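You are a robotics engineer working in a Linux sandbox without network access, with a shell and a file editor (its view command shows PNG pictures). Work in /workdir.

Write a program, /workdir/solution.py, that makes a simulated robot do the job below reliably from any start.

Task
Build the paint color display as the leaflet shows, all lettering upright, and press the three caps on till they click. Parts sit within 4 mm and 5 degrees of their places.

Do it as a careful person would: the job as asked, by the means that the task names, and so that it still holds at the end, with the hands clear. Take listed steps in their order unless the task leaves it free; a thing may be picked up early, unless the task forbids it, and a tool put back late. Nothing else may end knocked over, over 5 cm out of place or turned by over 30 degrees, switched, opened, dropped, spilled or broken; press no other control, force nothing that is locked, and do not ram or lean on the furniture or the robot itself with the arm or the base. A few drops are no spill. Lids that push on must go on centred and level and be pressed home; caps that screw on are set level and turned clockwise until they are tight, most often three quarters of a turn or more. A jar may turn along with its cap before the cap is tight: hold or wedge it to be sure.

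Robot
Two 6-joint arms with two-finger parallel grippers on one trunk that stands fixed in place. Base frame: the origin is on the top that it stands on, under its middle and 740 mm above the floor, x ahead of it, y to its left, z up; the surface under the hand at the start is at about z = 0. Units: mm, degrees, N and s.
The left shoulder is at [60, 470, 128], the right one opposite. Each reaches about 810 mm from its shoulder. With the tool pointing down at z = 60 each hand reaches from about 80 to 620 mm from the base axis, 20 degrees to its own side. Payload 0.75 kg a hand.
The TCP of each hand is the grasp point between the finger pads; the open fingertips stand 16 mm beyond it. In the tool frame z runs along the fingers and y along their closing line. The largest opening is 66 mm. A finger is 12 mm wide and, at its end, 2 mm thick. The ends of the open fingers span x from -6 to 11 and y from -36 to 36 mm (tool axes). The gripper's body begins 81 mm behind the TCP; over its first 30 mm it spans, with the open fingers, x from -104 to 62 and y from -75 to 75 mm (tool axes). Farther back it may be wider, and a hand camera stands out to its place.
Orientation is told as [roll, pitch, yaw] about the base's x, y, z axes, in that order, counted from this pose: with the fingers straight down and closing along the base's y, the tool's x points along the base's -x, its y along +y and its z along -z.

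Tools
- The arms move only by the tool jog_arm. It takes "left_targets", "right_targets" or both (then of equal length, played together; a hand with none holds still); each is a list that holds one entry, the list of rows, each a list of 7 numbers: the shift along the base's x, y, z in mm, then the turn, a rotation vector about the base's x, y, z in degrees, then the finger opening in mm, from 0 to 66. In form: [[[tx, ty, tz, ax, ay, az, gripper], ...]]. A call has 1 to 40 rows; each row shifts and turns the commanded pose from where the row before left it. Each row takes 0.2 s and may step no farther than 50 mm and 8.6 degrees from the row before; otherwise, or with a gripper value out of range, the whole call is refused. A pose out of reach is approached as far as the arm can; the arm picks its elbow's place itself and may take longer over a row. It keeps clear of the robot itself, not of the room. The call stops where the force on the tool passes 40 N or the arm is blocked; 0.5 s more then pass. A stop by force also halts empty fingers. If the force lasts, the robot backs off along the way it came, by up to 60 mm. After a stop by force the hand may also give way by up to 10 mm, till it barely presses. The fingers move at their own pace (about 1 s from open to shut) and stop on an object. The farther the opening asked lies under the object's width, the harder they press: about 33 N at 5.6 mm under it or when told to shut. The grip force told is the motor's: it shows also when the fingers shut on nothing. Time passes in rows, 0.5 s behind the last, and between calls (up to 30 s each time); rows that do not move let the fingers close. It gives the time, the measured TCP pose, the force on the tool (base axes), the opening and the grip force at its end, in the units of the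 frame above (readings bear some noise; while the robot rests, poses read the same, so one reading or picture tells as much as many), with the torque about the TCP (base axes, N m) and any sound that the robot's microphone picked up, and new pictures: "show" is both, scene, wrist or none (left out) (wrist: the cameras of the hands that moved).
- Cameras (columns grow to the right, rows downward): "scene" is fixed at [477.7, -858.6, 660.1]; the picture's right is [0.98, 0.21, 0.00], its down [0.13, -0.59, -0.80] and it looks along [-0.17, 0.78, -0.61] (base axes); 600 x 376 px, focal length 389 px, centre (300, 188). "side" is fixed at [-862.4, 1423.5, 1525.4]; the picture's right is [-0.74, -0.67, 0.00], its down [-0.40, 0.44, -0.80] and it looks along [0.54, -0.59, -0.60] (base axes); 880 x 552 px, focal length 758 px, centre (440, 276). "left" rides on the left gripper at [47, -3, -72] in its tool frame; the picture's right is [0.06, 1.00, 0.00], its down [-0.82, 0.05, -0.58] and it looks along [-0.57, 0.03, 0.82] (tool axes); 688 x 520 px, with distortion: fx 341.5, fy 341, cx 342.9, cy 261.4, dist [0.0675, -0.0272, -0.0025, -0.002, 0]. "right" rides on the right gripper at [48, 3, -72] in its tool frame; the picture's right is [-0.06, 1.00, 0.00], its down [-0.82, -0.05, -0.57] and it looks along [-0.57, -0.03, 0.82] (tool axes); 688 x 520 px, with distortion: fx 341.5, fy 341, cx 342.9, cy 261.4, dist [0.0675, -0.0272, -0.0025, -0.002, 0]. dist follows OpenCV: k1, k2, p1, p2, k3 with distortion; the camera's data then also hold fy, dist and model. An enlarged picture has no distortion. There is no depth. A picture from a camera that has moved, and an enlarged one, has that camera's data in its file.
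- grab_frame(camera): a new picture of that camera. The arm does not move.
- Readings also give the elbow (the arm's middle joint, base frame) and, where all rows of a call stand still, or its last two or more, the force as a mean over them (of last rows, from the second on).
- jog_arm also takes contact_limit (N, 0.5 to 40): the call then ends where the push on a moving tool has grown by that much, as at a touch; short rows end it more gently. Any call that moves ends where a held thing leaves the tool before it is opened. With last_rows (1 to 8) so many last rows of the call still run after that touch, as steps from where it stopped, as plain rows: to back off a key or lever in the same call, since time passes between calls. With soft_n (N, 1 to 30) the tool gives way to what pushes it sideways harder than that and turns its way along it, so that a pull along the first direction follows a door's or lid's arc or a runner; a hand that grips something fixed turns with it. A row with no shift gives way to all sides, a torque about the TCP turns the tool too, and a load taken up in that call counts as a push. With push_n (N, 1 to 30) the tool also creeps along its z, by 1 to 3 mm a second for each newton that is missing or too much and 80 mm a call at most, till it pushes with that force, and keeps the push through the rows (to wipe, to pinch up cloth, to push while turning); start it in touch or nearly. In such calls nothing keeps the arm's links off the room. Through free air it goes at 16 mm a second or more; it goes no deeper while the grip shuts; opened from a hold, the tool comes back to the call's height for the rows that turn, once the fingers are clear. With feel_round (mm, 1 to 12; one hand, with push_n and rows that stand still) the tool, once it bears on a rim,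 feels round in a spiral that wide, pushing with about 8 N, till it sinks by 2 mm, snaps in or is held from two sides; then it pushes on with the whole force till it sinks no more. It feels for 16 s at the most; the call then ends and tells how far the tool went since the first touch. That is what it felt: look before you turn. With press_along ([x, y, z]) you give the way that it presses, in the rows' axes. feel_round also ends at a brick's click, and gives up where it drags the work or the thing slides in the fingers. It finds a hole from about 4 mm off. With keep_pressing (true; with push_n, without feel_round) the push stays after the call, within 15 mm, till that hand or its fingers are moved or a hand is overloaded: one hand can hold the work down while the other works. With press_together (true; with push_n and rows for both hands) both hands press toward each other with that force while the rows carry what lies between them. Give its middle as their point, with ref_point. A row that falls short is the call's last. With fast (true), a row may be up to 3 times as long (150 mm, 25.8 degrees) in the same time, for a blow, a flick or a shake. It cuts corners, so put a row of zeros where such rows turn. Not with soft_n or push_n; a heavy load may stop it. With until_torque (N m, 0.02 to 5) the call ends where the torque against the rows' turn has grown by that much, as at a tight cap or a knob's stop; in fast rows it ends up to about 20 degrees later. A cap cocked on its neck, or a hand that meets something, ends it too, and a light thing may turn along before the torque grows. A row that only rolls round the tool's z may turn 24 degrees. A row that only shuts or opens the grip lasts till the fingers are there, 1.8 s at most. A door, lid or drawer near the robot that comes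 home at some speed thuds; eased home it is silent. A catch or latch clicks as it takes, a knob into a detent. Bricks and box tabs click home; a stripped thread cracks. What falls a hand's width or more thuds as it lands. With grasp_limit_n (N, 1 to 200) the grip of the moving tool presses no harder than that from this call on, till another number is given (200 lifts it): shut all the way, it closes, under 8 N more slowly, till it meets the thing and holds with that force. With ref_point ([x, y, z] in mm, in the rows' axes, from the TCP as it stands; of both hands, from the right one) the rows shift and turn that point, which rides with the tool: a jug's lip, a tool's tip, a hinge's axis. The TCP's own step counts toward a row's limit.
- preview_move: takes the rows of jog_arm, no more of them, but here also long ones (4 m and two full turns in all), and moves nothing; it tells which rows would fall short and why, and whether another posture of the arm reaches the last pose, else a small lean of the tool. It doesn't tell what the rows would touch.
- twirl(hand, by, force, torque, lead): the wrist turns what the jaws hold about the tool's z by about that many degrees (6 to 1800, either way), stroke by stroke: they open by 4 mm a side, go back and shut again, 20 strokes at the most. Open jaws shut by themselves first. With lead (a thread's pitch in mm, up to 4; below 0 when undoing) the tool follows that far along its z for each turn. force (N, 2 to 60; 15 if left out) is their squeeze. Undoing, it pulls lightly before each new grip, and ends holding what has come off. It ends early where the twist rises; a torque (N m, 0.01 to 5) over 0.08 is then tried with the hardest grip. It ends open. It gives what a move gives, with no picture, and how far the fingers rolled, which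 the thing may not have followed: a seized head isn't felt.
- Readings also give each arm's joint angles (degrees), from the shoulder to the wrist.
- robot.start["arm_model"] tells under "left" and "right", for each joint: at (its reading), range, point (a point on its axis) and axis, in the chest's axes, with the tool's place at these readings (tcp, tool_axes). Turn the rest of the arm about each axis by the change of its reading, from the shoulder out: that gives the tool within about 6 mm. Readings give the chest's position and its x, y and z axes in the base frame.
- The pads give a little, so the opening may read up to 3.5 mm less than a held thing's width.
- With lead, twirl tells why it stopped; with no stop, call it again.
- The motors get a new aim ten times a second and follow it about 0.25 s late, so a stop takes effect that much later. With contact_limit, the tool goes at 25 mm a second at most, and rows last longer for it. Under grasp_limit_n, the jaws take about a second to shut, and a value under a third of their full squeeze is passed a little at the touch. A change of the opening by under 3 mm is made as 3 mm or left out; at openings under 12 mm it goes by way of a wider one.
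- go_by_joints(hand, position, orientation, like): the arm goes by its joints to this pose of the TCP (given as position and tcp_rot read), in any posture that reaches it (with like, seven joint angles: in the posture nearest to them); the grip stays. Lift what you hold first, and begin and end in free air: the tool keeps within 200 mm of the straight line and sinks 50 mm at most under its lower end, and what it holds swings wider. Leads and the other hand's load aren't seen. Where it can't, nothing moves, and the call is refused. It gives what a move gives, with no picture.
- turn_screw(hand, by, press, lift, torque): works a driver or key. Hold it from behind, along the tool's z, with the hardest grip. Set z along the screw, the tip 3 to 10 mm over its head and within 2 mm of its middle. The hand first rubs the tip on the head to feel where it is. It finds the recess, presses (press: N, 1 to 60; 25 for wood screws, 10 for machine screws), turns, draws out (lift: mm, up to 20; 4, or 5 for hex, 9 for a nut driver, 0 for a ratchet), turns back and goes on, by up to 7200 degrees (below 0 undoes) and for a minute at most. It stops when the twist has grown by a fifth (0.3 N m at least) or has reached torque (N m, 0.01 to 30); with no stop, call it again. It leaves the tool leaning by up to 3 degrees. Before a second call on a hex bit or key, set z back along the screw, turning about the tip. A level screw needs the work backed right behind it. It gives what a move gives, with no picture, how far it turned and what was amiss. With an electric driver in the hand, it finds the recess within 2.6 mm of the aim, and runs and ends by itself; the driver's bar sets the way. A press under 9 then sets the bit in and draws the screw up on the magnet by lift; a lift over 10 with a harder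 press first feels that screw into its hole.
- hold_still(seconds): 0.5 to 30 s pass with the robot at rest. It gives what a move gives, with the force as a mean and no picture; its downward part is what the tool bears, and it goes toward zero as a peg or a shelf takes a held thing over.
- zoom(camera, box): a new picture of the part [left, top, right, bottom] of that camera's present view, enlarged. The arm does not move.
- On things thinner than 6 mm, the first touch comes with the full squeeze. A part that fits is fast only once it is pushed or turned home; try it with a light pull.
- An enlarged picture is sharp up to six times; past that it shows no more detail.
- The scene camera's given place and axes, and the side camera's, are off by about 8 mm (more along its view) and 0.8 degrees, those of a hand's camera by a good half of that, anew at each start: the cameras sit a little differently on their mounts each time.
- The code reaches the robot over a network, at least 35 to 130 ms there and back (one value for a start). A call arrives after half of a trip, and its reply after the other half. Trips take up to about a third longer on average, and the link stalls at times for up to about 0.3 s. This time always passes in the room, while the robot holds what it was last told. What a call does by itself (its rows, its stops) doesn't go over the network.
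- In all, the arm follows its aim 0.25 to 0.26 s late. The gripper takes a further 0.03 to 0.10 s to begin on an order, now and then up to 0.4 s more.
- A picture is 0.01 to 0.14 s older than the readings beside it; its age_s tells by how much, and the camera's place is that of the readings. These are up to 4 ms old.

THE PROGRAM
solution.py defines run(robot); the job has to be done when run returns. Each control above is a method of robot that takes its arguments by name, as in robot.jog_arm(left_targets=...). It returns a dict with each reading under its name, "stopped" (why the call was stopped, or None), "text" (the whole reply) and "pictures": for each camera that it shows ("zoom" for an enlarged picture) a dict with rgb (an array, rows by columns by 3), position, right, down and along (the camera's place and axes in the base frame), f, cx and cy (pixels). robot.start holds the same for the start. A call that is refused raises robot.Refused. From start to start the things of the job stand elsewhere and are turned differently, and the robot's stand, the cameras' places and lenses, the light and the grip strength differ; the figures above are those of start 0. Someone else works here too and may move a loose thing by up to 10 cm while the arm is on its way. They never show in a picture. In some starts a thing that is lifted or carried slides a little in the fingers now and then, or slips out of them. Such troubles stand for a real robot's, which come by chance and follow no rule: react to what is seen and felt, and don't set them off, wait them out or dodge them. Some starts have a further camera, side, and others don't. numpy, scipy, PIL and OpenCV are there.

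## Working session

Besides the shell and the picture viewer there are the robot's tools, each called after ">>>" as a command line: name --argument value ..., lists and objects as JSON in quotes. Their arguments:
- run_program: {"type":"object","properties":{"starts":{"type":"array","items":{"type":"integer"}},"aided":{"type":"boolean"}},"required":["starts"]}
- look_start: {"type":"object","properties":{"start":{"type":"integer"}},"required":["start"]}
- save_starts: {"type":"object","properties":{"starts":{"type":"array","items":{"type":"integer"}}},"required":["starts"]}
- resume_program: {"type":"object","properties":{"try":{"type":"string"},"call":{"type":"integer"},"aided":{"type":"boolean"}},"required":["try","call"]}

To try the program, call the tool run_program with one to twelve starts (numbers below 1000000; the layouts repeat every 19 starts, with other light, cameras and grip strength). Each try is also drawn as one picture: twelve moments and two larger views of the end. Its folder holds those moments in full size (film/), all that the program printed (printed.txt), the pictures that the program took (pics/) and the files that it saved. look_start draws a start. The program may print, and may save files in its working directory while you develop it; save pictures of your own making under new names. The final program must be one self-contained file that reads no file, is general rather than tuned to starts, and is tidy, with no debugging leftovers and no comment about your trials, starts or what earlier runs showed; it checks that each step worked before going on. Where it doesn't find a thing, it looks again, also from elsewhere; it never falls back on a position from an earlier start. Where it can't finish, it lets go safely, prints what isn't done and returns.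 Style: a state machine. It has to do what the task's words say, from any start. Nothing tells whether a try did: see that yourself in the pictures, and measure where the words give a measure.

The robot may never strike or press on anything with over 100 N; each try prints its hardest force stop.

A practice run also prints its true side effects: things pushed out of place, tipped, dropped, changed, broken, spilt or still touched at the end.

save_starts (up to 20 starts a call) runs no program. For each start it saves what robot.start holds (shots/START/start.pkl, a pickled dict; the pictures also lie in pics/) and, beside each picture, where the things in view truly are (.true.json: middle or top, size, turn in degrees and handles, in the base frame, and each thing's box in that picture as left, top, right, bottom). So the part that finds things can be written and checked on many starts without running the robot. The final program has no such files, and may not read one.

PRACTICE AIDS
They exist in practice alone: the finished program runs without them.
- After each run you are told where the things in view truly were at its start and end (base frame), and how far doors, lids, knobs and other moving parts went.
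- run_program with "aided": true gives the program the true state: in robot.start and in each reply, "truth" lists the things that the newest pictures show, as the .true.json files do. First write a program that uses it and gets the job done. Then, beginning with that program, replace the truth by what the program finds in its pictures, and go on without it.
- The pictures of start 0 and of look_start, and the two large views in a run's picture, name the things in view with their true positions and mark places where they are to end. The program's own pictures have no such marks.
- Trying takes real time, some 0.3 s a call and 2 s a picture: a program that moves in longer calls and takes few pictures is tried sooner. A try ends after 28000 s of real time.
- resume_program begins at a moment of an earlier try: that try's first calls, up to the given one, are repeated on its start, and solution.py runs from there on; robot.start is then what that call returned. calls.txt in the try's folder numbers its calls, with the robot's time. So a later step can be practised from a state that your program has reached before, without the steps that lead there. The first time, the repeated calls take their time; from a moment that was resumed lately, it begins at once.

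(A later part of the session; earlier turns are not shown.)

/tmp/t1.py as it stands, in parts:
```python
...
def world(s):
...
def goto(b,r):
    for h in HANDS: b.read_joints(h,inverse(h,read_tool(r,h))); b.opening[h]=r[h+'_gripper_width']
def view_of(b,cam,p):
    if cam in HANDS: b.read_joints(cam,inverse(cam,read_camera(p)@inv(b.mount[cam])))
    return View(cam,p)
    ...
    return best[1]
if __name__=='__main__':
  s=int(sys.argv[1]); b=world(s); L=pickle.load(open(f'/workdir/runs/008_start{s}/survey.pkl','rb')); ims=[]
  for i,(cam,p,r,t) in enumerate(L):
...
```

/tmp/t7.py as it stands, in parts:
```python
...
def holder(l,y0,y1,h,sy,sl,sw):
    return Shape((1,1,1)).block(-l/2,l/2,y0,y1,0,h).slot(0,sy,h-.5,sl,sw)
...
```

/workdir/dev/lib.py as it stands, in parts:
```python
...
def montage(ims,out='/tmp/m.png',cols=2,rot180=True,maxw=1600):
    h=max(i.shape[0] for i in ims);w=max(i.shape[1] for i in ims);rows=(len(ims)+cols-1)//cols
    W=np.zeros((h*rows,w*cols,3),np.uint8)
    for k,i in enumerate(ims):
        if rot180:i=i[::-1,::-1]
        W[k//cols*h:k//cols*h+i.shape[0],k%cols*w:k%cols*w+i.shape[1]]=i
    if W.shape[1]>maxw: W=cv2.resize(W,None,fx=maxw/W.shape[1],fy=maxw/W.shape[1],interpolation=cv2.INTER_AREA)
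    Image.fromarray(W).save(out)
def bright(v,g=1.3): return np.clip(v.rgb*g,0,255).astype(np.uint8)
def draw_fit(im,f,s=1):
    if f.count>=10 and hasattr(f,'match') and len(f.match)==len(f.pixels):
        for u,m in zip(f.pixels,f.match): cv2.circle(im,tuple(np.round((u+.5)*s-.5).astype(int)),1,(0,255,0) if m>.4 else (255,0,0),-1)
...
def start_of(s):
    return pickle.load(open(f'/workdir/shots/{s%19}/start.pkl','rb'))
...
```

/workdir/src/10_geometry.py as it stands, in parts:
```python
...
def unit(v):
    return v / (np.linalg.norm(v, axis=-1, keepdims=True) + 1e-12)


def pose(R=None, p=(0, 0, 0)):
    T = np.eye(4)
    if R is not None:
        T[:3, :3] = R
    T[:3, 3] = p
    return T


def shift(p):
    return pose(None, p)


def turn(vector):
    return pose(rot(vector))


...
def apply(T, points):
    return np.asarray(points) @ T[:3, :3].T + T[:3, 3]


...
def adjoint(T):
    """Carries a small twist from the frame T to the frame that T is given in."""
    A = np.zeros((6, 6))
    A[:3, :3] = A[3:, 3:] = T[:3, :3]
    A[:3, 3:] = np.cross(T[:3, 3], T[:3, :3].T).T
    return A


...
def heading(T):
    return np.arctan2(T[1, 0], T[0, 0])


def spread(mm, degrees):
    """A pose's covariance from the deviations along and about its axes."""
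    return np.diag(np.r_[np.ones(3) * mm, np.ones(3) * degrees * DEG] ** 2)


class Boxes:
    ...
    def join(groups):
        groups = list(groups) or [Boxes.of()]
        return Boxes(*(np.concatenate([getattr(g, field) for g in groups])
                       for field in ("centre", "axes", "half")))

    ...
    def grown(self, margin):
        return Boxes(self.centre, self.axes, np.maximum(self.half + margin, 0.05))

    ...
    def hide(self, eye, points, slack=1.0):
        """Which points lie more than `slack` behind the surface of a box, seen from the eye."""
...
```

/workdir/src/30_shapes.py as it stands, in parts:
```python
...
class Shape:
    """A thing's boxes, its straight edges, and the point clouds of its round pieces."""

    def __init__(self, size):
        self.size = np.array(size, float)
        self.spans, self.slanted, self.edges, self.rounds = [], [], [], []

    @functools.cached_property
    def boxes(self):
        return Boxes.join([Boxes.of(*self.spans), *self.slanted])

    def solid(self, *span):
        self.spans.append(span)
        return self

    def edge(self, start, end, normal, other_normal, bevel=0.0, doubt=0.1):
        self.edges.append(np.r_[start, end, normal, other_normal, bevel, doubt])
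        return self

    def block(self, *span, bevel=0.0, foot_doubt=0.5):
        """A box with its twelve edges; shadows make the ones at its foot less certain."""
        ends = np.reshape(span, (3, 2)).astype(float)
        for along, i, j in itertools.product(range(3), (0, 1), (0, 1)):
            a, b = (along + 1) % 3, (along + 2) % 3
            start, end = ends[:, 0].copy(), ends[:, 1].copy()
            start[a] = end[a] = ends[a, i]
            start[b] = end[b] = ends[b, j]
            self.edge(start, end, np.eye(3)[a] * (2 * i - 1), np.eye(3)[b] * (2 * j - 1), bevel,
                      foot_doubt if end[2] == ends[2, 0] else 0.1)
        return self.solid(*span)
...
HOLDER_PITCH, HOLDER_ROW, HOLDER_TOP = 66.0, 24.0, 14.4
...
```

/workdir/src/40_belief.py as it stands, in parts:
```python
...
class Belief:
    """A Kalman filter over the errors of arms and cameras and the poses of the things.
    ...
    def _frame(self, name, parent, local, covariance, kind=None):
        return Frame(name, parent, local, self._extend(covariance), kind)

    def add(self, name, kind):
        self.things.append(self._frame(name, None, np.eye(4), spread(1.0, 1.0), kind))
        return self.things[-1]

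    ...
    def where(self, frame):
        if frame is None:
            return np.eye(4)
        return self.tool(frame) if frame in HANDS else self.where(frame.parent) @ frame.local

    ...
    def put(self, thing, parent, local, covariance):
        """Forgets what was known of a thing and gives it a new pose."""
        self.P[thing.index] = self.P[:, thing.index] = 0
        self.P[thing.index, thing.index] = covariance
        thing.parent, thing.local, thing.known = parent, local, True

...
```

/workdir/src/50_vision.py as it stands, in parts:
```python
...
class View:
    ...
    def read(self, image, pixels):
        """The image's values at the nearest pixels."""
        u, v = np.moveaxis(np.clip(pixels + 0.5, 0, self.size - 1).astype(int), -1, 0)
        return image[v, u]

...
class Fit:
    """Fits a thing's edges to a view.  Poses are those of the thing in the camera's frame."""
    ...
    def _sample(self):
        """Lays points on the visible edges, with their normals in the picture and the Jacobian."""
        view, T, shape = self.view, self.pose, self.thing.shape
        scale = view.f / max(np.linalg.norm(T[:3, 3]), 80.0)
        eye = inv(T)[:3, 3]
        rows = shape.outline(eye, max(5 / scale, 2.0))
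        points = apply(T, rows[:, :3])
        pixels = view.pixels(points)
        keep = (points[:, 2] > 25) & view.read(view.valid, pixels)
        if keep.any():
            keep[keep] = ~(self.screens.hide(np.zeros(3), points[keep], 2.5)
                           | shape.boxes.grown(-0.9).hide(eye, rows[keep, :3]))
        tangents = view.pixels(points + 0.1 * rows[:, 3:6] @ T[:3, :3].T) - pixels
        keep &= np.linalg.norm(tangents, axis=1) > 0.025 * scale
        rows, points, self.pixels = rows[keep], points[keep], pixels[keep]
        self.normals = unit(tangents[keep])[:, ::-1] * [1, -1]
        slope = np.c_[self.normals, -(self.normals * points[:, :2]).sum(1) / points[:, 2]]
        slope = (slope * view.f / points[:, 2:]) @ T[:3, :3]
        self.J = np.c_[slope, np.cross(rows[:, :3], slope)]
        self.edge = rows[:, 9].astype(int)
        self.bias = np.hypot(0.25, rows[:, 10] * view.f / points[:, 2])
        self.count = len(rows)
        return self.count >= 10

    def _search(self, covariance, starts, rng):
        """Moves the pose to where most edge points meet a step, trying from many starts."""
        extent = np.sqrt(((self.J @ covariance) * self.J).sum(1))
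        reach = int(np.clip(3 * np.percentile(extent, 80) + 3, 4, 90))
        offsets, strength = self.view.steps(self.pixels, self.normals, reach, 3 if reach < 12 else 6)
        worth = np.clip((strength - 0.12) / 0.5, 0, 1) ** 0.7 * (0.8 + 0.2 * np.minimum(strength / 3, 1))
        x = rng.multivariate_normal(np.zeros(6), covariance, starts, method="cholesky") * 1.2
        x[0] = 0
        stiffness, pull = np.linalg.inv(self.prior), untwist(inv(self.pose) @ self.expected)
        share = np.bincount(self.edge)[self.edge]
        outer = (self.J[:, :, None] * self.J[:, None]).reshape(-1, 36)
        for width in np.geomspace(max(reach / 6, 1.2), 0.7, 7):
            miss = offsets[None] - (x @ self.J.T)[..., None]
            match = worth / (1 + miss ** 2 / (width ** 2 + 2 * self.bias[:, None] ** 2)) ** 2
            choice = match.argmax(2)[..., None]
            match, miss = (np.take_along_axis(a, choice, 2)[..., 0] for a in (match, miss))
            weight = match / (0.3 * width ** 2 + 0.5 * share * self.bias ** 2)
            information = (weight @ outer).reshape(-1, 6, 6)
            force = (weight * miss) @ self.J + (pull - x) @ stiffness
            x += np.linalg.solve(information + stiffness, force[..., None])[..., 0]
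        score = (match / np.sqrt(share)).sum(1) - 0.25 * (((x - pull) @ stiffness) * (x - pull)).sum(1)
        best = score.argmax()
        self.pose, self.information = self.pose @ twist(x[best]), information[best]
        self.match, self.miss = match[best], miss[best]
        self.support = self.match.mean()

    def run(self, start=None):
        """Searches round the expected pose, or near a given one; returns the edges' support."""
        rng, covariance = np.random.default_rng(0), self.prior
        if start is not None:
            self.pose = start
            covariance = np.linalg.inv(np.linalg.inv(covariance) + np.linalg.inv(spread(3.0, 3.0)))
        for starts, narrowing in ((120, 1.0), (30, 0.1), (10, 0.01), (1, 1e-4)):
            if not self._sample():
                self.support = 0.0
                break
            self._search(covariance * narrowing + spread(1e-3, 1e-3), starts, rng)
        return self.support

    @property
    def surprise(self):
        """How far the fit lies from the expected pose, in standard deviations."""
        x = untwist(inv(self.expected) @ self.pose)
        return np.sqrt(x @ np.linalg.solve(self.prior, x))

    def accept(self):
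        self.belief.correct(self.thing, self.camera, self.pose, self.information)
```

View /tmp/m.png

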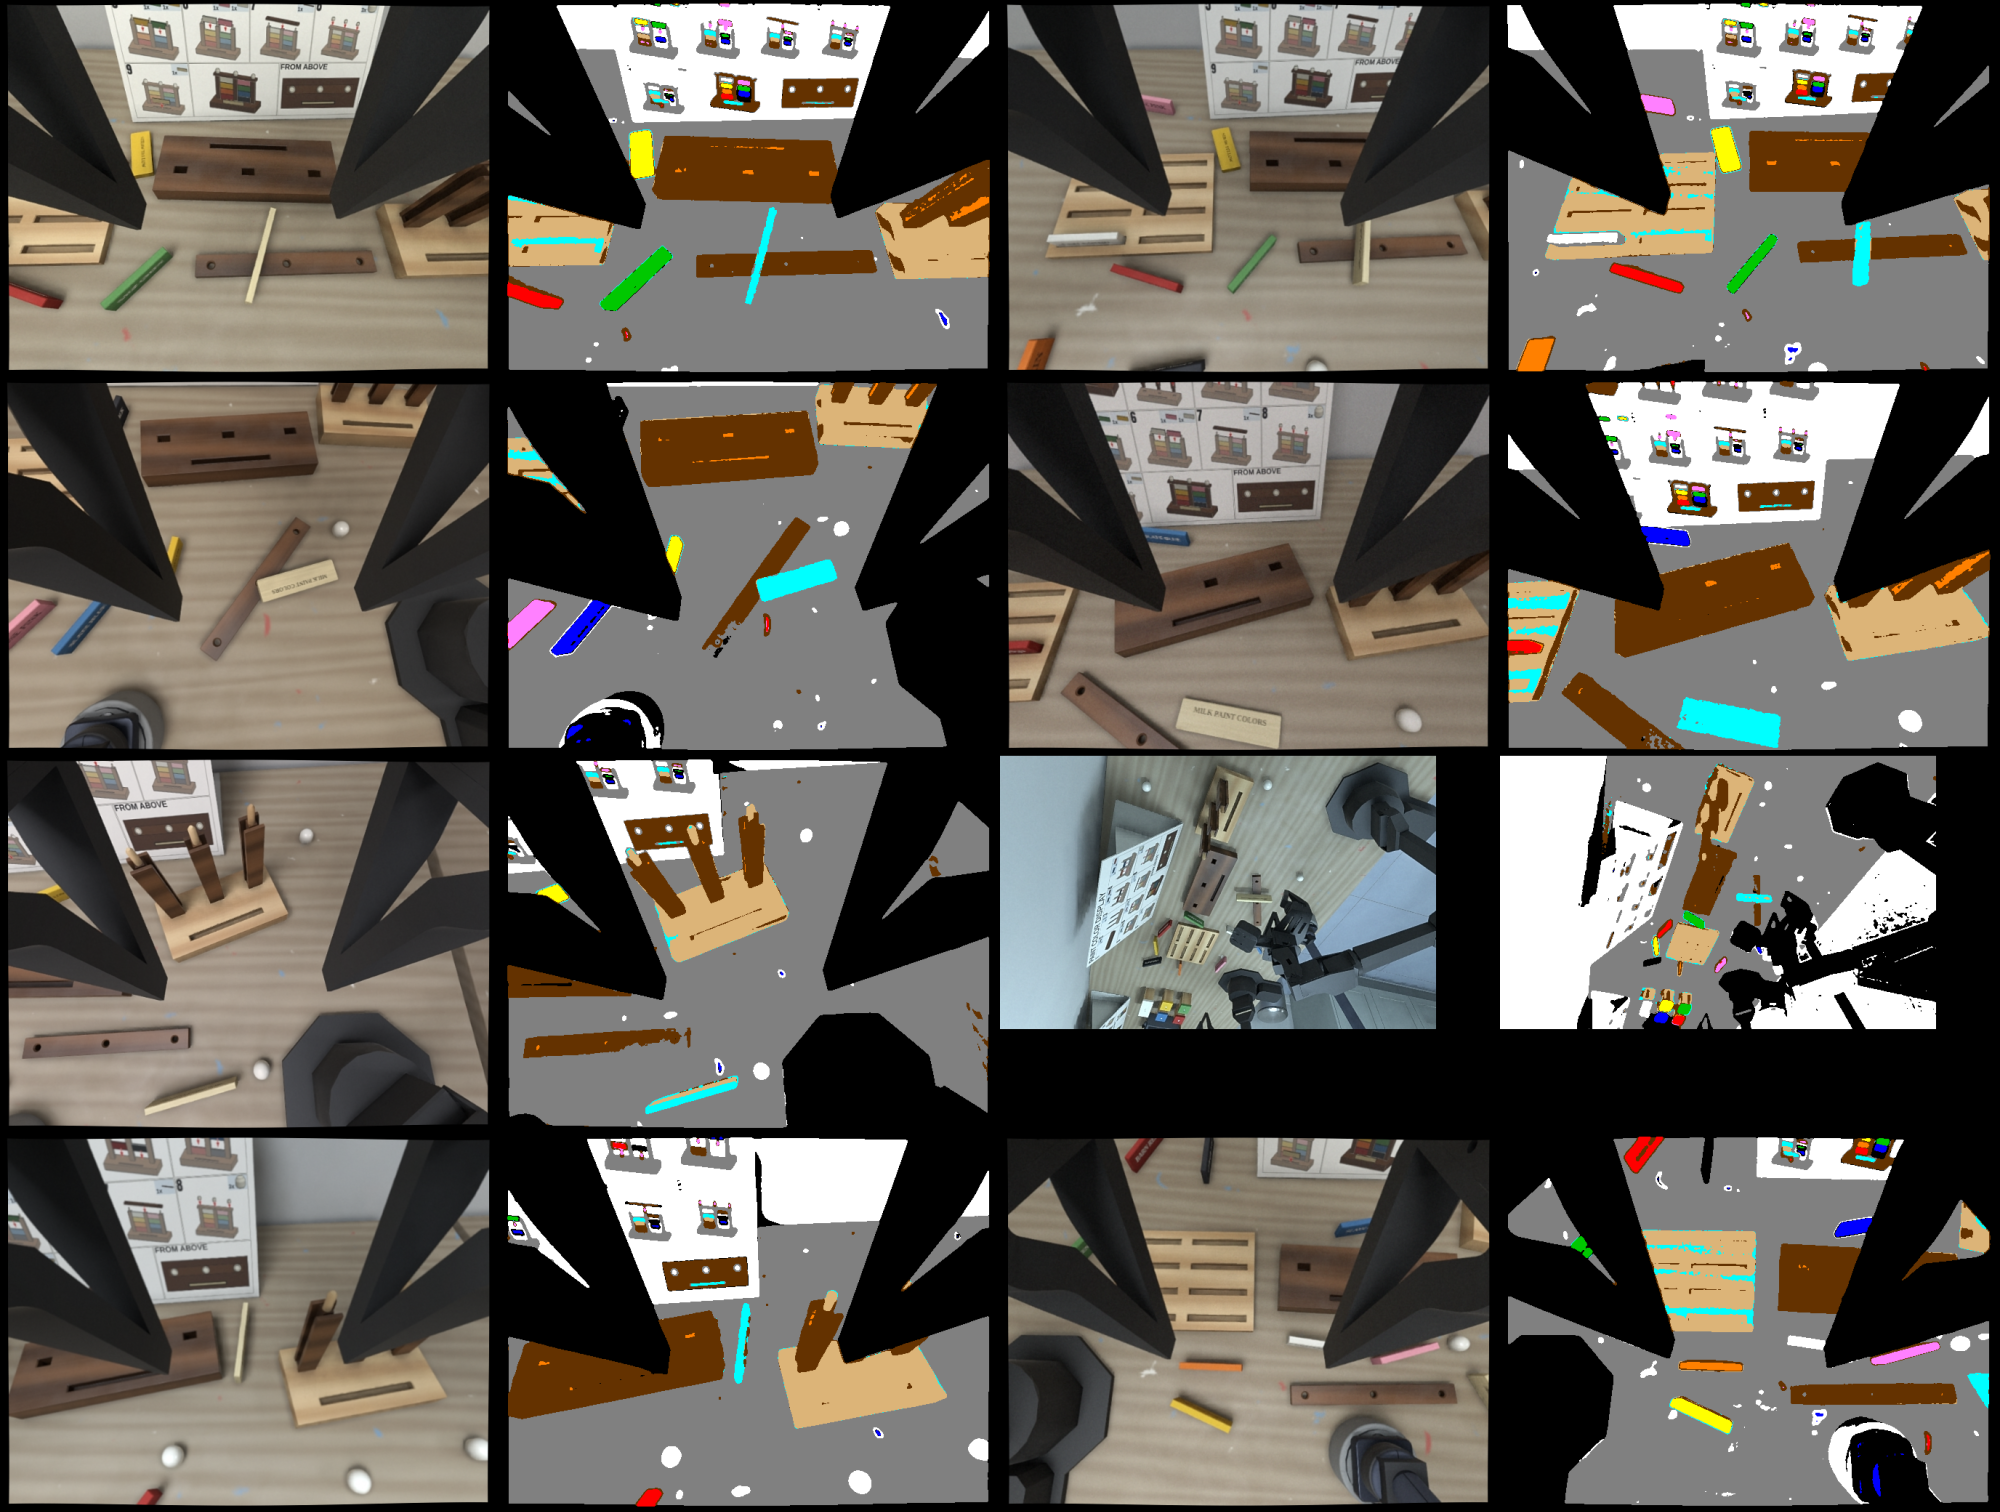

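```bash
cd /workdir; python - <<'E'
import re
s=open('src/30_shapes.py').read()
s=s.replace('''    def solid(self, *span):''','''    @functools.cached_property
    def skin(self):
        """Points spread over the surface, with normals as long as the area that each stands for."""
        rng, boxes = np.random.default_rng(0), self.slanted[0] if self.slanted else self.boxes
        areas = 4 * boxes.half.prod(1)[:, None] / boxes.half
        k, face = np.divmod(rng.choice(areas.size, 160, p=areas.ravel() / areas.sum()), 3)
        normals = np.eye(3)[face] * rng.choice([-1, 1], (160, 1))
        points = np.where(normals, normals, rng.uniform(-1, 1, (160, 3))) * np.maximum(boxes.half[k] - 1, 0)
        points, normals = ((boxes.axes[k] @ v[..., None])[..., 0] for v in (points, normals))
        if self.rounds and not self.edges:
            normals = unit(points)
            points = normals * (self.size / 2 - 1.5)
        return boxes.centre[k] + points, normals * areas.sum() / 80

    def solid(self, *span):''')
open('src/30_shapes.py','w').write(s)
s=open('src/40_belief.py').read()
s=s.replace('''    def add(self, name, kind):
        self.things.append(self._frame(name, None, np.eye(4), spread(1.0, 1.0), kind))
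''','''    def add(self, name, kind):
        self.things.append(self._frame(name, None, np.eye(4), spread(1.0, 1.0), kind))
''')
open('src/40_belief.py','w').write(s)
s=open('src/50_vision.py').read()
s=s.replace('''            self.pose = start
            covariance = np.linalg.inv(np.linalg.inv(covariance) + np.linalg.inv(spread(3.0, 3.0)))
''','''            self.pose, sight = start, np.r_[unit(inv(start)[:3, 3]), 0, 0, 0]
            near = spread(2.5, 3.0) + np.outer(sight, sight) * 10 ** 2
            covariance = np.linalg.inv(np.linalg.inv(covariance) + np.linalg.inv(near))
''')
open('src/50_vision.py','w').write(s)
E
cat > src/55_finding.py <<'E'
# ---------------------------------------------------------------------------- finding things by colour

# Log ratios red/green and blue/green and log brightness, against the table's: means, deviations.
COLOURS = {"table": (0.0, 0.0, -0.1, 0.022, 0.025, 0.25), "red": (0.72, 0.06, -0.7, 0.17, 0.05, 0.35),
           "black": (-0.07, 0.16, -1.1, 0.05, 0.08, 0.35), "orange": (0.5, -0.58, -0.45, 0.07, 0.11, 0.35),
           "blue": (-0.43, 0.4, -0.45, 0.12, 0.08, 0.35), "yellow": (0.1, -0.78, -0.3, 0.05, 0.16, 0.35),
           "green": (-0.38, -0.28, -0.5, 0.1, 0.07, 0.35), "white": (-0.07, 0.11, 0.2, 0.025, 0.03, 0.3),
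           "pink": (0.28, 0.21, -0.05, 0.06, 0.045, 0.35), "cream": (-0.01, -0.095, 0.05, 0.022, 0.033, 0.33),
           "pale": (0.09, -0.135, -0.05, 0.025, 0.03, 0.27), "dark": (0.19, -0.1, -0.75, 0.08, 0.12, 0.33)}
PAINT = {"leaflet": ["white"], "tray": ["pale", "cream"], "holder": ["pale", "cream"], "plinth": ["dark"],
         "post": ["dark"], "rail": ["dark"], "sign": ["cream"], "cap": ["white"]}

# The ways in which each kind can rest on the table, and how closely it then keeps to them.
FLAT = turn(X * 90 * DEG)
RESTS = {"leaflet": [np.eye(4)], "tray": [shift(Z * 8)], "holder": [shift(Z * HOLDER_TOP)],
         "plinth": [shift(Z * 17)], "rail": [shift(Z * 6)], "cap": [shift(Z * 11.5)],
         "post": [shift(Z * 88), shift(Z * 11) @ FLAT, shift(Z * 12) @ turn(Y * 90 * DEG)],
         "slat": [shift(Z * 18), shift(Z * 5) @ FLAT], "sign": [shift(Z * 20), shift(Z * 6) @ FLAT]}
LEVEL, PROPPED = spread([60, 60, 0.3], [0.1, 0.1, 30]), spread([60, 60, 7], [3, 3, 30])
ZONE = np.array([[-20, -640], [700, 640]])


def resting_doubt(thing, T):
    """The covariance, in its own axes, of a thing that was found at the pose T."""
    A = adjoint(pose(T[:3, :3].T))
    return A @ (PROPPED if thing.kind in ("slat", "sign", "post") else LEVEL) @ A.T


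def tints(rgb):
    red, green, blue = np.moveaxis(np.log(rgb + 4), -1, 0)
    return np.stack([red - green, blue - green, (red + green + blue) / 3], -1)


class Scan:
    """A view's pixels, sorted by colour."""

    def __init__(self, belief, view, table_tint=None):
        self.belief, self.view = belief, view
        self.eye = belief.where(belief.camera[view.camera])
        features = tints(cv2.GaussianBlur(view.rgb.astype(np.float32), (0, 0), 1.0))
        self.table_tint = self._table_tint(features) if table_tint is None else table_tint
        features -= self.table_tint.astype(np.float32)
        costs = [((features - model[:3]) / model[3:]) ** 2 @ np.ones(3, np.float32) + 2 * np.log(model[3:]).sum()
                 for model in np.array(list(COLOURS.values()), np.float32)]
        self.labels = np.argmin(costs, 0)
        self.blind = self._mask(["black"]) | ~view.valid

    def _table_tint(self, features):
        grid = np.c_[np.random.default_rng(0).uniform([0, -600], [500, 600], (4000, 2)), np.zeros(4000)]
        points = apply(inv(self.eye), grid)
        pixels = self.view.pixels(points)
        seen = self.view.read(features, pixels[(points[:, 2] > 30) & self.view.read(self.view.valid, pixels)])
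        seen = seen[seen[:, 2] > np.percentile(seen[:, 2], 75) - 0.4]
        tint = np.median(seen, 0)
        for width in (0.06, 0.04, 0.03):
            near = np.linalg.norm(seen[:, :2] - tint[:2], axis=1) < width
            tint = np.median(seen[near], 0) if near.any() else tint
        return tint

    def _mask(self, colours):
        return np.isin(self.labels, [list(COLOURS).index(name) for name in colours]) & self.view.valid

    def mask(self, thing):
        return self._mask(PAINT.get(thing.kind, [thing.name]))

    def _cover(self, shape, poses, votes):
        """For each pose, the votes of the pixels that the shape covers, and their number."""
        points, normals = shape.skin
        poses = inv(self.eye) @ poses
        R = poses[:, :3, :3].transpose(0, 2, 1)
        points = points @ R + poses[:, None, :3, 3]
        depth = np.maximum(points[..., 2], 30)
        area = np.maximum(-((normals @ R) * points).sum(2), 0) * self.view.f ** 2 / depth ** 3
        return (area * self.view.read(votes, self.view.pixels(points))).sum(1), area.sum(1)

    def fill(self, thing, T):
        """The share of a thing's visible surface that has its colour, and the visible share."""
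        points, normals = thing.shape.skin
        points = apply(T, points)
        area = np.maximum((unit(self.eye[:3, 3] - points) * (normals @ T[:3, :3].T)).sum(1), 0)
        pixels = self.view.pixels(apply(inv(self.eye), points))
        coloured = self.view.read(self.mask(thing), pixels)
        shown = (coloured | ~self.view.read(self.blind, pixels)) & ~self.belief.screens(
            self.view.camera, thing).hide(self.eye[:3, 3], points, 3.0)
        return area @ (coloured & shown) / (area @ shown + 1e-9), area @ shown / area.sum()

    def candidates(self, thing):
        """Resting poses at which the thing would cover a patch of its colour, best first."""
        rng, eye, found = np.random.default_rng(0), self.eye[:3, 3], []
        screens = self.belief.screens(self.view.camera, thing).grown(3)
        mask = cv2.morphologyEx(self.mask(thing).astype(np.uint8), cv2.MORPH_OPEN, np.ones((2, 2)))
        count, patches, stats, _ = cv2.connectedComponentsWithStats(mask)
        for patch in np.flatnonzero(stats[:, 4] > 25)[1:]:
            inside = patches == patch
            rays = self.view.rays(rng.choice(np.argwhere(inside), 60)[:, ::-1]) @ self.eye[:3, :3].T
            votes = np.where(inside, 1.0, self.blind - 1.0)
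            for rest in RESTS[thing.kind]:
                depth = (rest[2, 3] - eye[2]) / np.minimum(rays[:, 2], -0.05)
                places = eye + rays * depth[:, None]
                places = places[((places[:, :2] > ZONE[0]) & (places[:, :2] < ZONE[1])).all(1)]
                extent = np.sort(thing.shape.size) * self.view.f / np.median(depth)
                if len(places) and stats[patch, 4] > 0.25 * extent[0] * extent[2]:
                    places = places[~screens.hide(eye, places, 8.0)]
                    if len(places) >= 6:
                        found.append(self._climb(thing, rest, places, votes, rng))
        return [T for share, _, T in sorted(found, key=lambda entry: -entry[1]) if share > 0.45]

    def _climb(self, thing, rest, places, votes, rng):
        """Searches place and heading for the most votes; gives their share, the sum, the pose."""
        trials = np.array([(x, y, yaw) for x, y, _ in places[:30]
                           for yaw in (np.arange(12) + rng.uniform()) * 30 * DEG])
        for width in np.geomspace(0.1, 0.012, 5):
            cosine, sine = np.cos(trials[:, 2]), np.sin(trials[:, 2])
            poses = np.tile(np.eye(4), (len(trials), 1, 1))
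            poses[:, :2, :2] = np.array([[cosine, -sine], [sine, cosine]]).transpose(2, 0, 1)
            poses[:, :2, 3] = trials[:, :2]
            total, area = self._cover(thing.shape, poses @ rest, votes)
            best = np.argsort(-total)[:8]
            steps = rng.normal(0, width, (200, 3)) * [*[thing.shape.size.max()] * 2, 2.0]
            trials = np.vstack([trials[best], trials[best].repeat(25, 0) + steps])
        share = total[best[0]] / area[best[0]]
        return share, share * np.sqrt(abs(total[best[0]])), poses[best[0]] @ rest
E
cat > /tmp/d1.py <<'E'
import sys; sys.path.insert(0,'/tmp')
from t1 import *
NAMES=[('leaflet','leaflet'),('tray','tray'),('holder','holder'),('plinth','plinth')]+[('post','post')]*3+[('rail','rail'),('sign','sign')]+[(c,'slat') for c in 'red black orange blue yellow green white pink'.split()]+[('cap','cap')]*3
s=int(sys.argv[1]); W=world(s); L=pickle.load(open(f'/workdir/runs/008_start{s}/survey.pkl','rb'))
b=Belief(start_of(s)); ims=[]
for n,k in NAMES: b.add(n,k)
for i,(cam,p,r,t) in enumerate(L[:16]):
    goto(b,r); v=view_of(b,cam,p); t0=time.time(); sc=Scan(b,v); t1=time.time(); im=bright(v); out=[]; done=set()
    for th in b.things:
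        if th.kind=='post' or th.name in done and th.kind=='cap': continue
        done.add(th.name)
        for T in sc.candidates(th)[:5]:
            best=None
            for flip in ((0,180) if th.kind in('plinth','holder') else (0,)):
                T2=T@turn(Z*flip*DEG); b.put(th,None,T2,resting_doubt(th,T2)); f=Fit(b,v,th); f.run(f.expected); th.known=False
                P=sc.eye@f.pose; fl=sc.fill(th,P)
                out.append(f'{th.name} {P[:3,3].round()} {heading(P)/DEG:.0f} up{P[2,2]:.1f} n{f.count} sup{f.support:.2f} s{f.surprise:.1f} fill{fl[0]:.2f}/{fl[1]:.2f}')
                if best is None or f.support>best.support: best=f
            draw_fit(im,best)
    print(i,cam,sc.table_tint,f'{t1-t0:.2f} {time.time()-t1:.2f}'); print('   '+'\n   '.join(out)); ims.append(im)
    if i==int(sys.argv[2]): break
montage(ims,cols=2,maxw=1400)
E
python /tmp/d1.py 12 3
```

```text
0 right [ 0.07 -0.16  4.83] 0.10 0.87
   leaflet [ 588. -142.    8.] -91 up1.0 n78 sup0.41 s0.4 fill0.80/0.68
   plinth [420. -69.  33.] 86 up1.0 n215 sup0.80 s1.0 fill1.00/0.87
   plinth [421. -69.  33.] -94 up1.0 n212 sup0.59 s1.2 fill1.00/0.82
   rail [386. -75.   2.] 85 up1.0 n170 sup0.29 s0.7 fill0.92/1.00
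   rail [ 340. -421.   -1.] -84 up1.0 n77 sup0.40 s0.8 fill0.94/0.73
   rail [ 598. -248.    4.] -90 up1.0 n111 sup0.43 s0.4 fill0.81/0.85
   sign [284. -78.  38.] 161 up1.0 n40 sup0.88 s1.2 fill1.00/0.60
   white [ 594. -111.    8.] -137 up0.0 n54 sup0.18 s0.2 fill0.89/0.99
   white [ 684. -288.   11.] 71 up1.0 n38 sup0.38 s1.0 fill1.00/1.00
   cap [563. -11.  12.] 111 up1.0 n8 sup0.00 s0.0 fill1.00/1.00
1 right [ 0.07 -0.15  5.01] 0.06 0.95
   leaflet [580. -69.   0.] 83 up1.0 n0 sup0.00 s0.0 fill0.83/0.73
   holder [ 290. -342.   16.] -92 up1.0 n95 sup0.66 s0.4 fill0.80/0.58
   holder [ 291. -343.   14.] 88 up1.0 n63 sup0.60 s0.4 fill0.80/0.53
   plinth [421. -66.  26.] -94 up1.0 n218 sup0.55 s1.4 fill1.00/1.00
   plinth [415. -69.  33.] 86 up1.0 n214 sup0.70 s1.0 fill1.00/0.97
   rail [387. -56.  14.] -96 up1.0 n165 sup0.39 s1.1 fill1.00/1.00
   rail [ 272. -137.    0.] 88 up1.0 n170 sup0.44 s0.8 fill0.92/1.00
   rail [ 619. -267.   -3.] -72 up1.0 n89 sup0.19 s1.1 fill0.61/0.79
   sign [281. -80.  33.] -20 up1.0 n51 sup0.94 s1.6 fill1.00/1.00
   red [253. 224.  18.] 71 up1.0 n36 sup0.80 s0.5 fill1.00/0.70
   green [260.  74.  34.] 135 up1.0 n62 sup0.92 s1.1 fill1.00/1.00
   green [280.  94.   2.] -46 up0.0 n52 sup0.58 s0.3 fill0.55/0.99
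   white [692.  86.   9.] 91 up1.0 n35 sup0.27 s0.6 fill0.92/1.00
   white [583.  11.  26.] -29 up-0.0 n48 sup0.25 s1.0 fill0.93/1.00
   cap [566.  35.  12.] 104 up1.0 n8 sup0.00 s0.0 fill1.00/1.00
2 right [ 0.07 -0.15  4.96] 0.05 0.56
   plinth [433. -52.  29.] -95 up1.0 n148 sup0.53 s1.4 fill1.00/0.78
   plinth [435. -59.  26.] 85 up1.0 n153 sup0.64 s1.7 fill1.00/0.84
   rail [420. -35.  -3.] -95 up1.0 n103 sup0.23 s0.8 fill1.00/0.77
   rail [ 410. -376.   26.] -40 up1.0 n68 sup0.32 s1.2 fill0.95/0.80
   rail [ 279. -121.   17.] 88 up1.0 n140 sup0.70 s1.1 fill0.91/0.92
   sign [287. -85.  43.] 160 up1.0 n81 sup0.80 s1.5 fill0.96/1.00
   sign [300. -76.  24.] 159 up0.1 n78 sup0.29 s1.2 fill0.67/1.00
   black [ -10. -455.   16.] -36 up1.0 n17 sup0.26 s0.2 fill1.00/0.40
   white [41. 17. 18.] 77 up1.0 n13 sup0.70 s0.5 fill1.00/0.13
   cap [ 473. -328.   12.] 64 up1.0 n8 sup0.00 s0.0 fill1.00/1.00
3 right [ 0.06 -0.14  5.04] 0.06 0.63
   holder [ 307. -362.   26.] 88 up1.0 n184 sup0.49 s1.0 fill0.82/1.00
   holder [ 308. -356.   26.] -92 up1.0 n194 sup0.61 s1.0 fill0.79/1.00
   rail [ 452. -520.   -7.] -36 up1.0 n80 sup0.23 s0.9 fill0.85/0.89
   rail [ 671. -157.    7.] 52 up1.0 n95 sup0.20 s0.3 fill0.72/0.85
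   rail [ 428. -135.   10.] -41 up1.0 n54 sup0.19 s0.2 fill0.89/0.31
   black [  99. -390.    4.] 136 up-0.0 n37 sup0.09 s0.2 fill0.94/0.34
   black [  94. -507.   20.] -11 up1.0 n10 sup0.16 s0.3 fill1.00/0.15
   white [ 581. -126.   14.] -86 up0.0 n30 sup0.45 s1.0 fill0.76/0.76
   white [ 605. -130.    3.] 85 up1.0 n33 sup0.45 s2.0 fill0.82/1.00
   cap [ 487. -322.   12.] 89 up1.0 n9 sup0.00 s0.0 fill0.99/1.00
   cap [ 589. -137.   12.] 104 up1.0 n5 sup0.00 s0.0 fill1.00/1.00
   cap [ 552. -434.   12.] 73 up1.0 n8 sup0.00 s0.0 fill1.00/1.00
```

View /tmp/m.png

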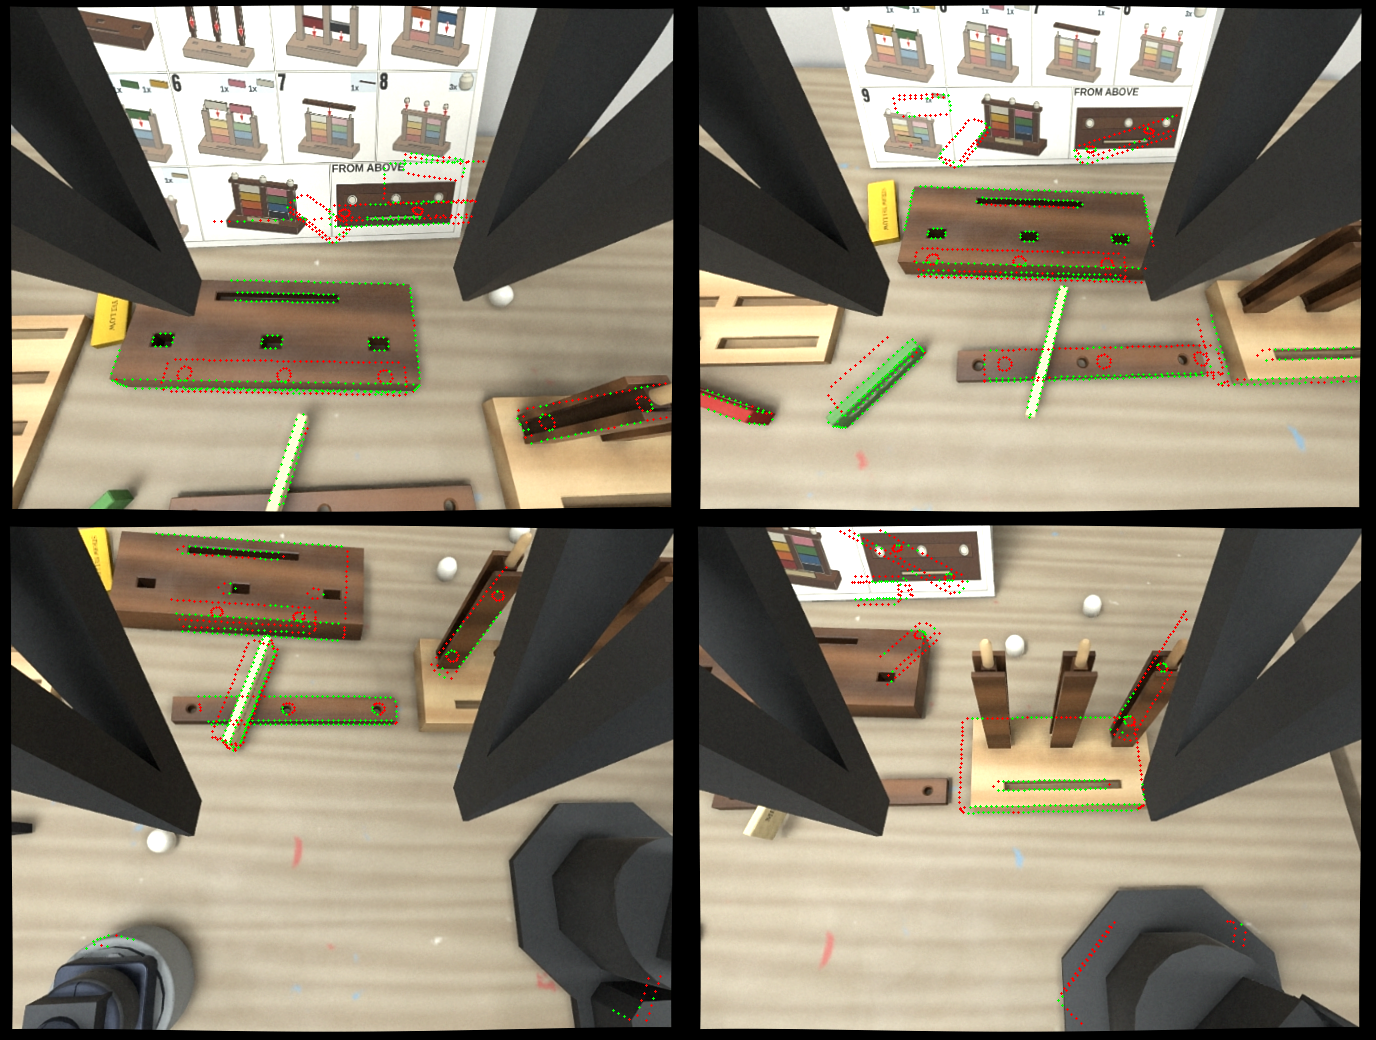

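```bash
cd /workdir; python - <<'E'
s=open('src/30_shapes.py').read()
old=s[s.index('    @functools.cached_property\n    def skin'):s.index('    def solid(self, *span):')]
new='''    @functools.cached_property
    def skin(self):
        """Points spread over the surface, with normals as long as the area that each stands for."""
        rng, boxes, count = np.random.default_rng(0), self.slanted[0] if self.slanted else self.boxes, 240
        areas = 4 * boxes.half.prod(1)[:, None] / boxes.half
        k, face = np.divmod(rng.choice(areas.size, count, p=areas.ravel() / areas.sum()), 3)
        normals = np.eye(3)[face] * (1 if self.slanted else rng.choice([-1, 1], (count, 1)))
        points = np.where(normals, normals, rng.uniform(-1, 1, (count, 3))) * np.maximum(boxes.half[k] - 0.5, 0)
        points, normals = ((boxes.axes[k] @ v[..., None])[..., 0] for v in (points, normals))
        if not self.edges:
            normals = unit(points)
            points = normals * (self.size / 2 - 1)
        return boxes.centre[k] + points, normals * 2 * areas.sum() / count

'''
s=s.replace(old,new)
open('src/30_shapes.py','w').write(s)
s=open('src/50_vision.py').read()
s=s.replace('''            keep[keep] = ~(self.screens.hide(np.zeros(3), points[keep], 2.5)
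                           | shape.boxes.grown(-0.9).hide(eye, rows[keep, :3]))
''','''            keep[keep] = ~(self.screens.hide(np.zeros(3), points[keep], 2.5)
                           | shape.boxes.grown(-0.9).hide(eye, rows[keep, :3]) & bool(shape.edges))
''')
s=s.replace('''near = spread(2.5, 3.0) + np.outer(sight, sight) * 10 ** 2''','''near = spread(1.5 + 0.025 * self.thing.shape.size, 3.0) + np.outer(sight, sight) * 10 ** 2''')
s=s.replace("np.percentile(extent, 80)","np.percentile(extent, 92)")
s=s.replace('''    def run(self, start=None):''','''    def vagueness(self):
        """By how many pixels the thing's edges may be off; None if they are out of sight."""
        return np.median(np.sqrt(((self.J @ self.prior) * self.J).sum(1))) if self._sample() else None

    def run(self, start=None):''')
open('src/50_vision.py','w').write(s)
s=open('src/55_finding.py').read()
old=s[s.index('    def _climb'):]
new='''    def _climb(self, thing, rest, places, votes, rng):
        """Searches place, heading and range for the most votes; gives their share, a rank, the pose."""
        trials = np.array([(x, y, yaw, 0) for x, y, _ in places[:25]
                           for yaw in (np.arange(12) + rng.uniform()) * 30 * DEG])
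        for width in np.geomspace(0.12, 0.01, 7):
            cosine, sine = np.cos(trials[:, 2]), np.sin(trials[:, 2])
            poses = np.tile(np.eye(4), (len(trials), 1, 1))
            poses[:, :2, :2] = np.array([[cosine, -sine], [sine, cosine]]).transpose(2, 0, 1)
            poses[:, :2, 3] = trials[:, :2]
            poses = poses @ rest
            poses[:, :3, 3] += unit(self.eye[:3, 3] - poses[:, :3, 3]) * 25 * np.tanh(trials[:, 3:])
            total, area = self._cover(thing.shape, poses, votes)
            best = np.argsort(-total)[:6]
            steps = rng.normal(0, width, (120, 4)) * [*[thing.shape.size.max()] * 2, 2.0, 6.0]
            trials = np.vstack([trials[best], trials[best].repeat(20, 0) + steps * rng.integers(0, 2, (120, 4))])
        share, T = total[best[0]] / area[best[0]], poses[best[0]]
        sight = T[:3, 3] - self.eye[:3, 3]
        return share, share * np.sqrt(abs(total[best[0]])), T, shift(sight * (rest[2, 3] - T[2, 3]) / sight[2]) @ T
'''
s=s.replace(old,new)
s=s.replace('''        """Resting poses at which the thing would cover a patch of its colour, best first."""''','''        """Poses at which the thing would cover a patch of its colour: as seen, and as set down."""''')
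s=s.replace("return [T for share, _, T in sorted(found, key=lambda entry: -entry[1]) if share > 0.45]","return [entry[2:] for entry in sorted(found, key=lambda entry: -entry[1]) if entry[0] > 0.45][:5]")
s=s.replace("votes = np.where(inside, 1.0, self.blind - 1.0)","votes = np.where(mask, 1.0, 0.85 * self.blind - 1.0)")
open('src/55_finding.py','w').write(s)
E
cat > src/57_eyes.py <<'E'
# ---------------------------------------------------------------------------- keeping track of the things

class Eyes:
    """Takes pictures and feeds what they show to the belief."""

    def __init__(self, robot, belief):
        self.robot, self.belief = robot, belief

    def _best(self, fits, least):
        fits = [fit for fit in fits if fit.support > least and fit.surprise < 5]
        return max(fits, key=lambda fit: fit.support * np.sqrt(fit.count) - 0.1 * fit.surprise ** 2, default=None)

    def _started(self, scan, thing, seen):
        """A fit that starts from a pose which the colours suggest."""
        fit = Fit(self.belief, scan.view, thing)
        fit.run(inv(scan.eye) @ seen)
        share, shown = scan.fill(thing, scan.eye @ fit.pose)
        if share < 0.7 or shown < 0.5:
            fit.support = 0.0
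        return fit

    def track(self, view, thing, scan=None):
        """Refines the pose of a known thing; says whether it was seen, or None if out of sight."""
        fit = Fit(self.belief, view, thing)
        vagueness = fit.vagueness()
        if vagueness is None:
            return None
        fits = [fit]
        if scan and vagueness > 8:
            fits = [self._started(scan, thing, seen @ turn(Z * flip))
                    for seen, _ in scan.candidates(thing) for flip in (0, np.pi)]
        else:
            fit.run()
        best = self._best(fits, 0.5)
        if best:
            best.accept()
        return bool(best)

    def discover(self, scan, thing):
        """Searches a whole view for a thing."""
        belief, fits = self.belief, []
        for (seen, rested), flip in itertools.product(scan.candidates(thing), (0, np.pi)):
            if flip == 0 or thing.kind in ("plinth", "holder"):
                rested = rested @ turn(Z * flip)
                belief.put(thing, None, rested, resting_doubt(thing, rested))
                fits.append(self._started(scan, thing, seen @ turn(Z * flip)))
                fits[-1].rested = rested
        best, thing.known = self._best(fits, 0.6), False
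        if best:
            belief.put(thing, None, best.rested, resting_doubt(thing, best.rested))
            best.accept()
        return bool(best)

    def study(self, view):
        """Tracks the known things in a wide view and searches it for the others."""
        belief = self.belief
        if view.camera in HANDS and belief.opening[view.camera] > OPEN - 0.5:
            self.track(view, belief.fingers[view.camera])
        scan = Scan(belief, view)
        waiting = [thing for thing in belief.things if thing.known and thing.parent not in HANDS]
        for _ in range(2):
            waiting = [thing for thing in waiting if self.track(view, thing, scan) is False]
        for thing in belief.things:
            if not thing.known and thing.kind != "post":
                if self.discover(scan, thing) and thing.kind == "holder":
                    self._stock(thing)

    def _stock(self, holder):
        """Expects the posts in their holder."""
        posts = [thing for thing in self.belief.things if thing.kind == "post"]
        for k, post in enumerate(posts):
            self.belief.put(post, holder, shift([(k - 1) * HOLDER_PITCH, HOLDER_ROW, 93 - HOLDER_TOP]),
                            spread([0.7, 0.7, 0.3], [0.5, 0.5, 1.0]))
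E
python - <<'E'
s=open('/workdir/src/55_finding.py').read()
s=s.replace('''        self.eye = belief.where(belief.camera[view.camera])
        features''','''        features''')
s=s.replace('''    def _table_tint(self, features):''','''    @property
    def eye(self):
        return self.belief.where(self.belief.camera[self.view.camera])

    def _table_tint(self, features):''')
open('/workdir/src/55_finding.py','w').write(s)
E
cat > /tmp/d2.py <<'E'
import sys; sys.path.insert(0,'/tmp')
from t1 import *
NAMES=[('plinth','plinth'),('tray','tray'),('holder','holder'),('leaflet','leaflet')]+[('post','post')]*3+[('rail','rail'),('sign','sign')]+[(c,'slat') for c in 'red black orange blue yellow green white pink'.split()]+[('cap','cap')]*3
def report(b,W):
    out=[]
    for th in b.things:
        if not th.known: out.append(th.name+' MISSING'); continue
        T=b.where(th); c=[w for w in W.things if w.kind==th.kind and (th.kind!='slat' or w.name.startswith(th.name))]
        w=min(c,key=lambda w:np.linalg.norm(w.truth[:3,3]-T[:3,3]),default=None)
        if w is None or np.linalg.norm(w.truth[:3,3]-T[:3,3])>30: out.append(f'{th.name}@{T[:3,3].round()} {heading(T)/DEG:.0f}'); continue
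        dy=((heading(T)-heading(w.truth))/DEG+90)%180-90 if th.kind!='plinth' else ((heading(T)-heading(w.truth))/DEG+180)%360-180
        e=T[:3,3]-w.truth[:3,3]
        if np.linalg.norm(e)>2.5 or (abs(dy)>1.5 and th.kind!='cap') or abs(abs(T[2,2])-abs(w.truth[2,2]))>.05 or th.kind=='plinth': out.append(f'{th.name} {e.round(1)} {dy:.1f} up{T[2,2]:.2f}')
    return ' | '.join(out)
if __name__=='__main__':
  for s in eval(sys.argv[1]):
    W=world(s); L=pickle.load(open(f'/workdir/runs/008_start{s}/survey.pkl','rb'))
    b=Belief(start_of(s)); ims=[]; eyes=Eyes(None,b); t0=time.time()
    for n,k in NAMES: b.add(n,k)
    acc=Fit.accept; cur=[]
    def accept(f):
        cur.append(f); acc(f)
    Fit.accept=accept
    for i,(cam,p,r,t) in enumerate(L[:16]):
        goto(b,r); v=view_of(b,cam,p); cur.clear(); eyes.study(v); im=bright(v,1.1)
        for f in cur: draw_fit(im,f)
        if len(sys.argv)>2: print(i,' '.join(f"{'*'*hasattr(f,'rested')}{f.thing.name}:{f.support:.2f}/{f.surprise:.1f}" for f in cur))
        ims.append(im)
    Fit.accept=acc
    print(s,f'{time.time()-t0:.0f}s',report(b,W))
  montage(ims,cols=4,maxw=2000)
E
python /tmp/d2.py [12] v
```

```text
0 right:0.94/2.4 *plinth:0.79/1.0 *sign:0.86/0.6
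1 right:0.92/0.3 plinth:0.70/0.8 sign:0.90/0.7 *red:0.68/0.7 *yellow:0.82/0.4 *green:0.92/0.5
2 right:0.95/0.2 plinth:0.70/0.5 sign:0.78/1.4 *rail:0.68/0.7
3 right:0.93/0.1 plinth:0.71/0.3 rail:0.60/2.1 *holder:0.74/1.2 *cap:0.66/0.0 *cap:0.66/0.2
4 right:0.91/0.3 holder:0.80/1.0 post:0.74/0.8 post:0.72/0.8 post:0.60/0.5 cap:0.57/0.8 cap:0.64/0.8
5 right:0.96/0.1 plinth:0.71/0.2 holder:0.64/0.8 cap:0.61/1.4 cap:0.75/0.9
6 right:0.97/0.1 plinth:0.73/1.0 holder:0.57/0.9 cap:0.75/0.7
7 right:0.93/0.1 plinth:0.66/0.5 holder:0.88/0.7 post:0.68/1.0 post:0.51/1.6 post:0.68/0.9 sign:0.82/0.7 cap:0.77/0.6 cap:0.60/0.6
8 left:0.93/1.4 plinth:0.77/2.1 yellow:0.53/1.8 green:0.81/1.4 *tray:0.91/2.5 *white:0.91/0.7 *pink:0.85/0.2
9 left:0.93/0.3 plinth:0.66/1.3 tray:0.80/1.3 sign:0.55/1.3 red:0.64/1.6 yellow:0.86/0.8 white:0.69/2.7 pink:0.80/0.8
10 left:0.96/0.2 plinth:0.64/0.9 tray:0.84/0.9 red:0.73/1.9 yellow:0.74/1.3 green:0.51/1.2 white:0.77/0.5 *black:0.72/1.4
11 left:0.94/0.1 tray:0.87/0.5 red:0.60/1.3 yellow:0.62/0.6 white:0.75/1.0 pink:0.87/1.0 *orange:0.91/0.5 *blue:0.85/1.1
12 left:0.96/0.2 tray:0.89/1.9 red:0.61/1.6 blue:0.88/2.0 white:0.67/1.2 pink:0.77/0.6
13 left:0.97/0.1 tray:0.91/0.4 blue:0.59/1.4 yellow:0.56/0.8
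14 left:0.97/0.2 plinth:0.74/0.7 tray:0.93/0.7 blue:0.78/0.6 yellow:0.67/0.9 pink:0.73/1.2
15 left:0.95/0.1 tray:0.87/0.3 red:0.65/0.9 blue:0.78/0.5 yellow:0.65/0.3 green:0.66/1.7 white:0.74/0.8 pink:0.85/0.6
12 10s plinth [-5.1 -2.3  0.2] -0.5 up1.00 | tray@[352. 218.   8.] -90 | holder@[ 290. -377.   14.] -90 | leaflet MISSING | post [-5.6 -2.1 -0.4] -0.2 up1.00 | post [-5.9 -2.3 -0.3] -0.1 up1.00 | post [-6.1 -2.7 -0.4] 0.0 up1.00 | rail [-4.5 -4.4 -0.1] 0.1 up1.00 | sign [-4.8 -1.7  0.7] -0.1 up1.00 | red [-3.8 -0.9  1.5] -0.1 up1.00 | black [-4.1 -0.4  1.2] -0.0 up1.00 | orange [-3.1 -0.4 -0.1] -0.3 up1.00 | blue [-2.1 -1.9  1.4] -0.4 up1.00 | yellow [-3.1 -2.4 -0.3] -0.8 up-0.03 | green [-4.4 -2.   1.1] -0.4 up1.00 | white [-2.5 -1.5  1.2] -0.3 up1.00 | pink [-3.  -3.   0.4] 0.1 up1.00 | cap@[ 449. -330.   12.] 89 | cap [-6.4 -3.9 -0.4] 87.8 up1.00 | cap MISSING
```

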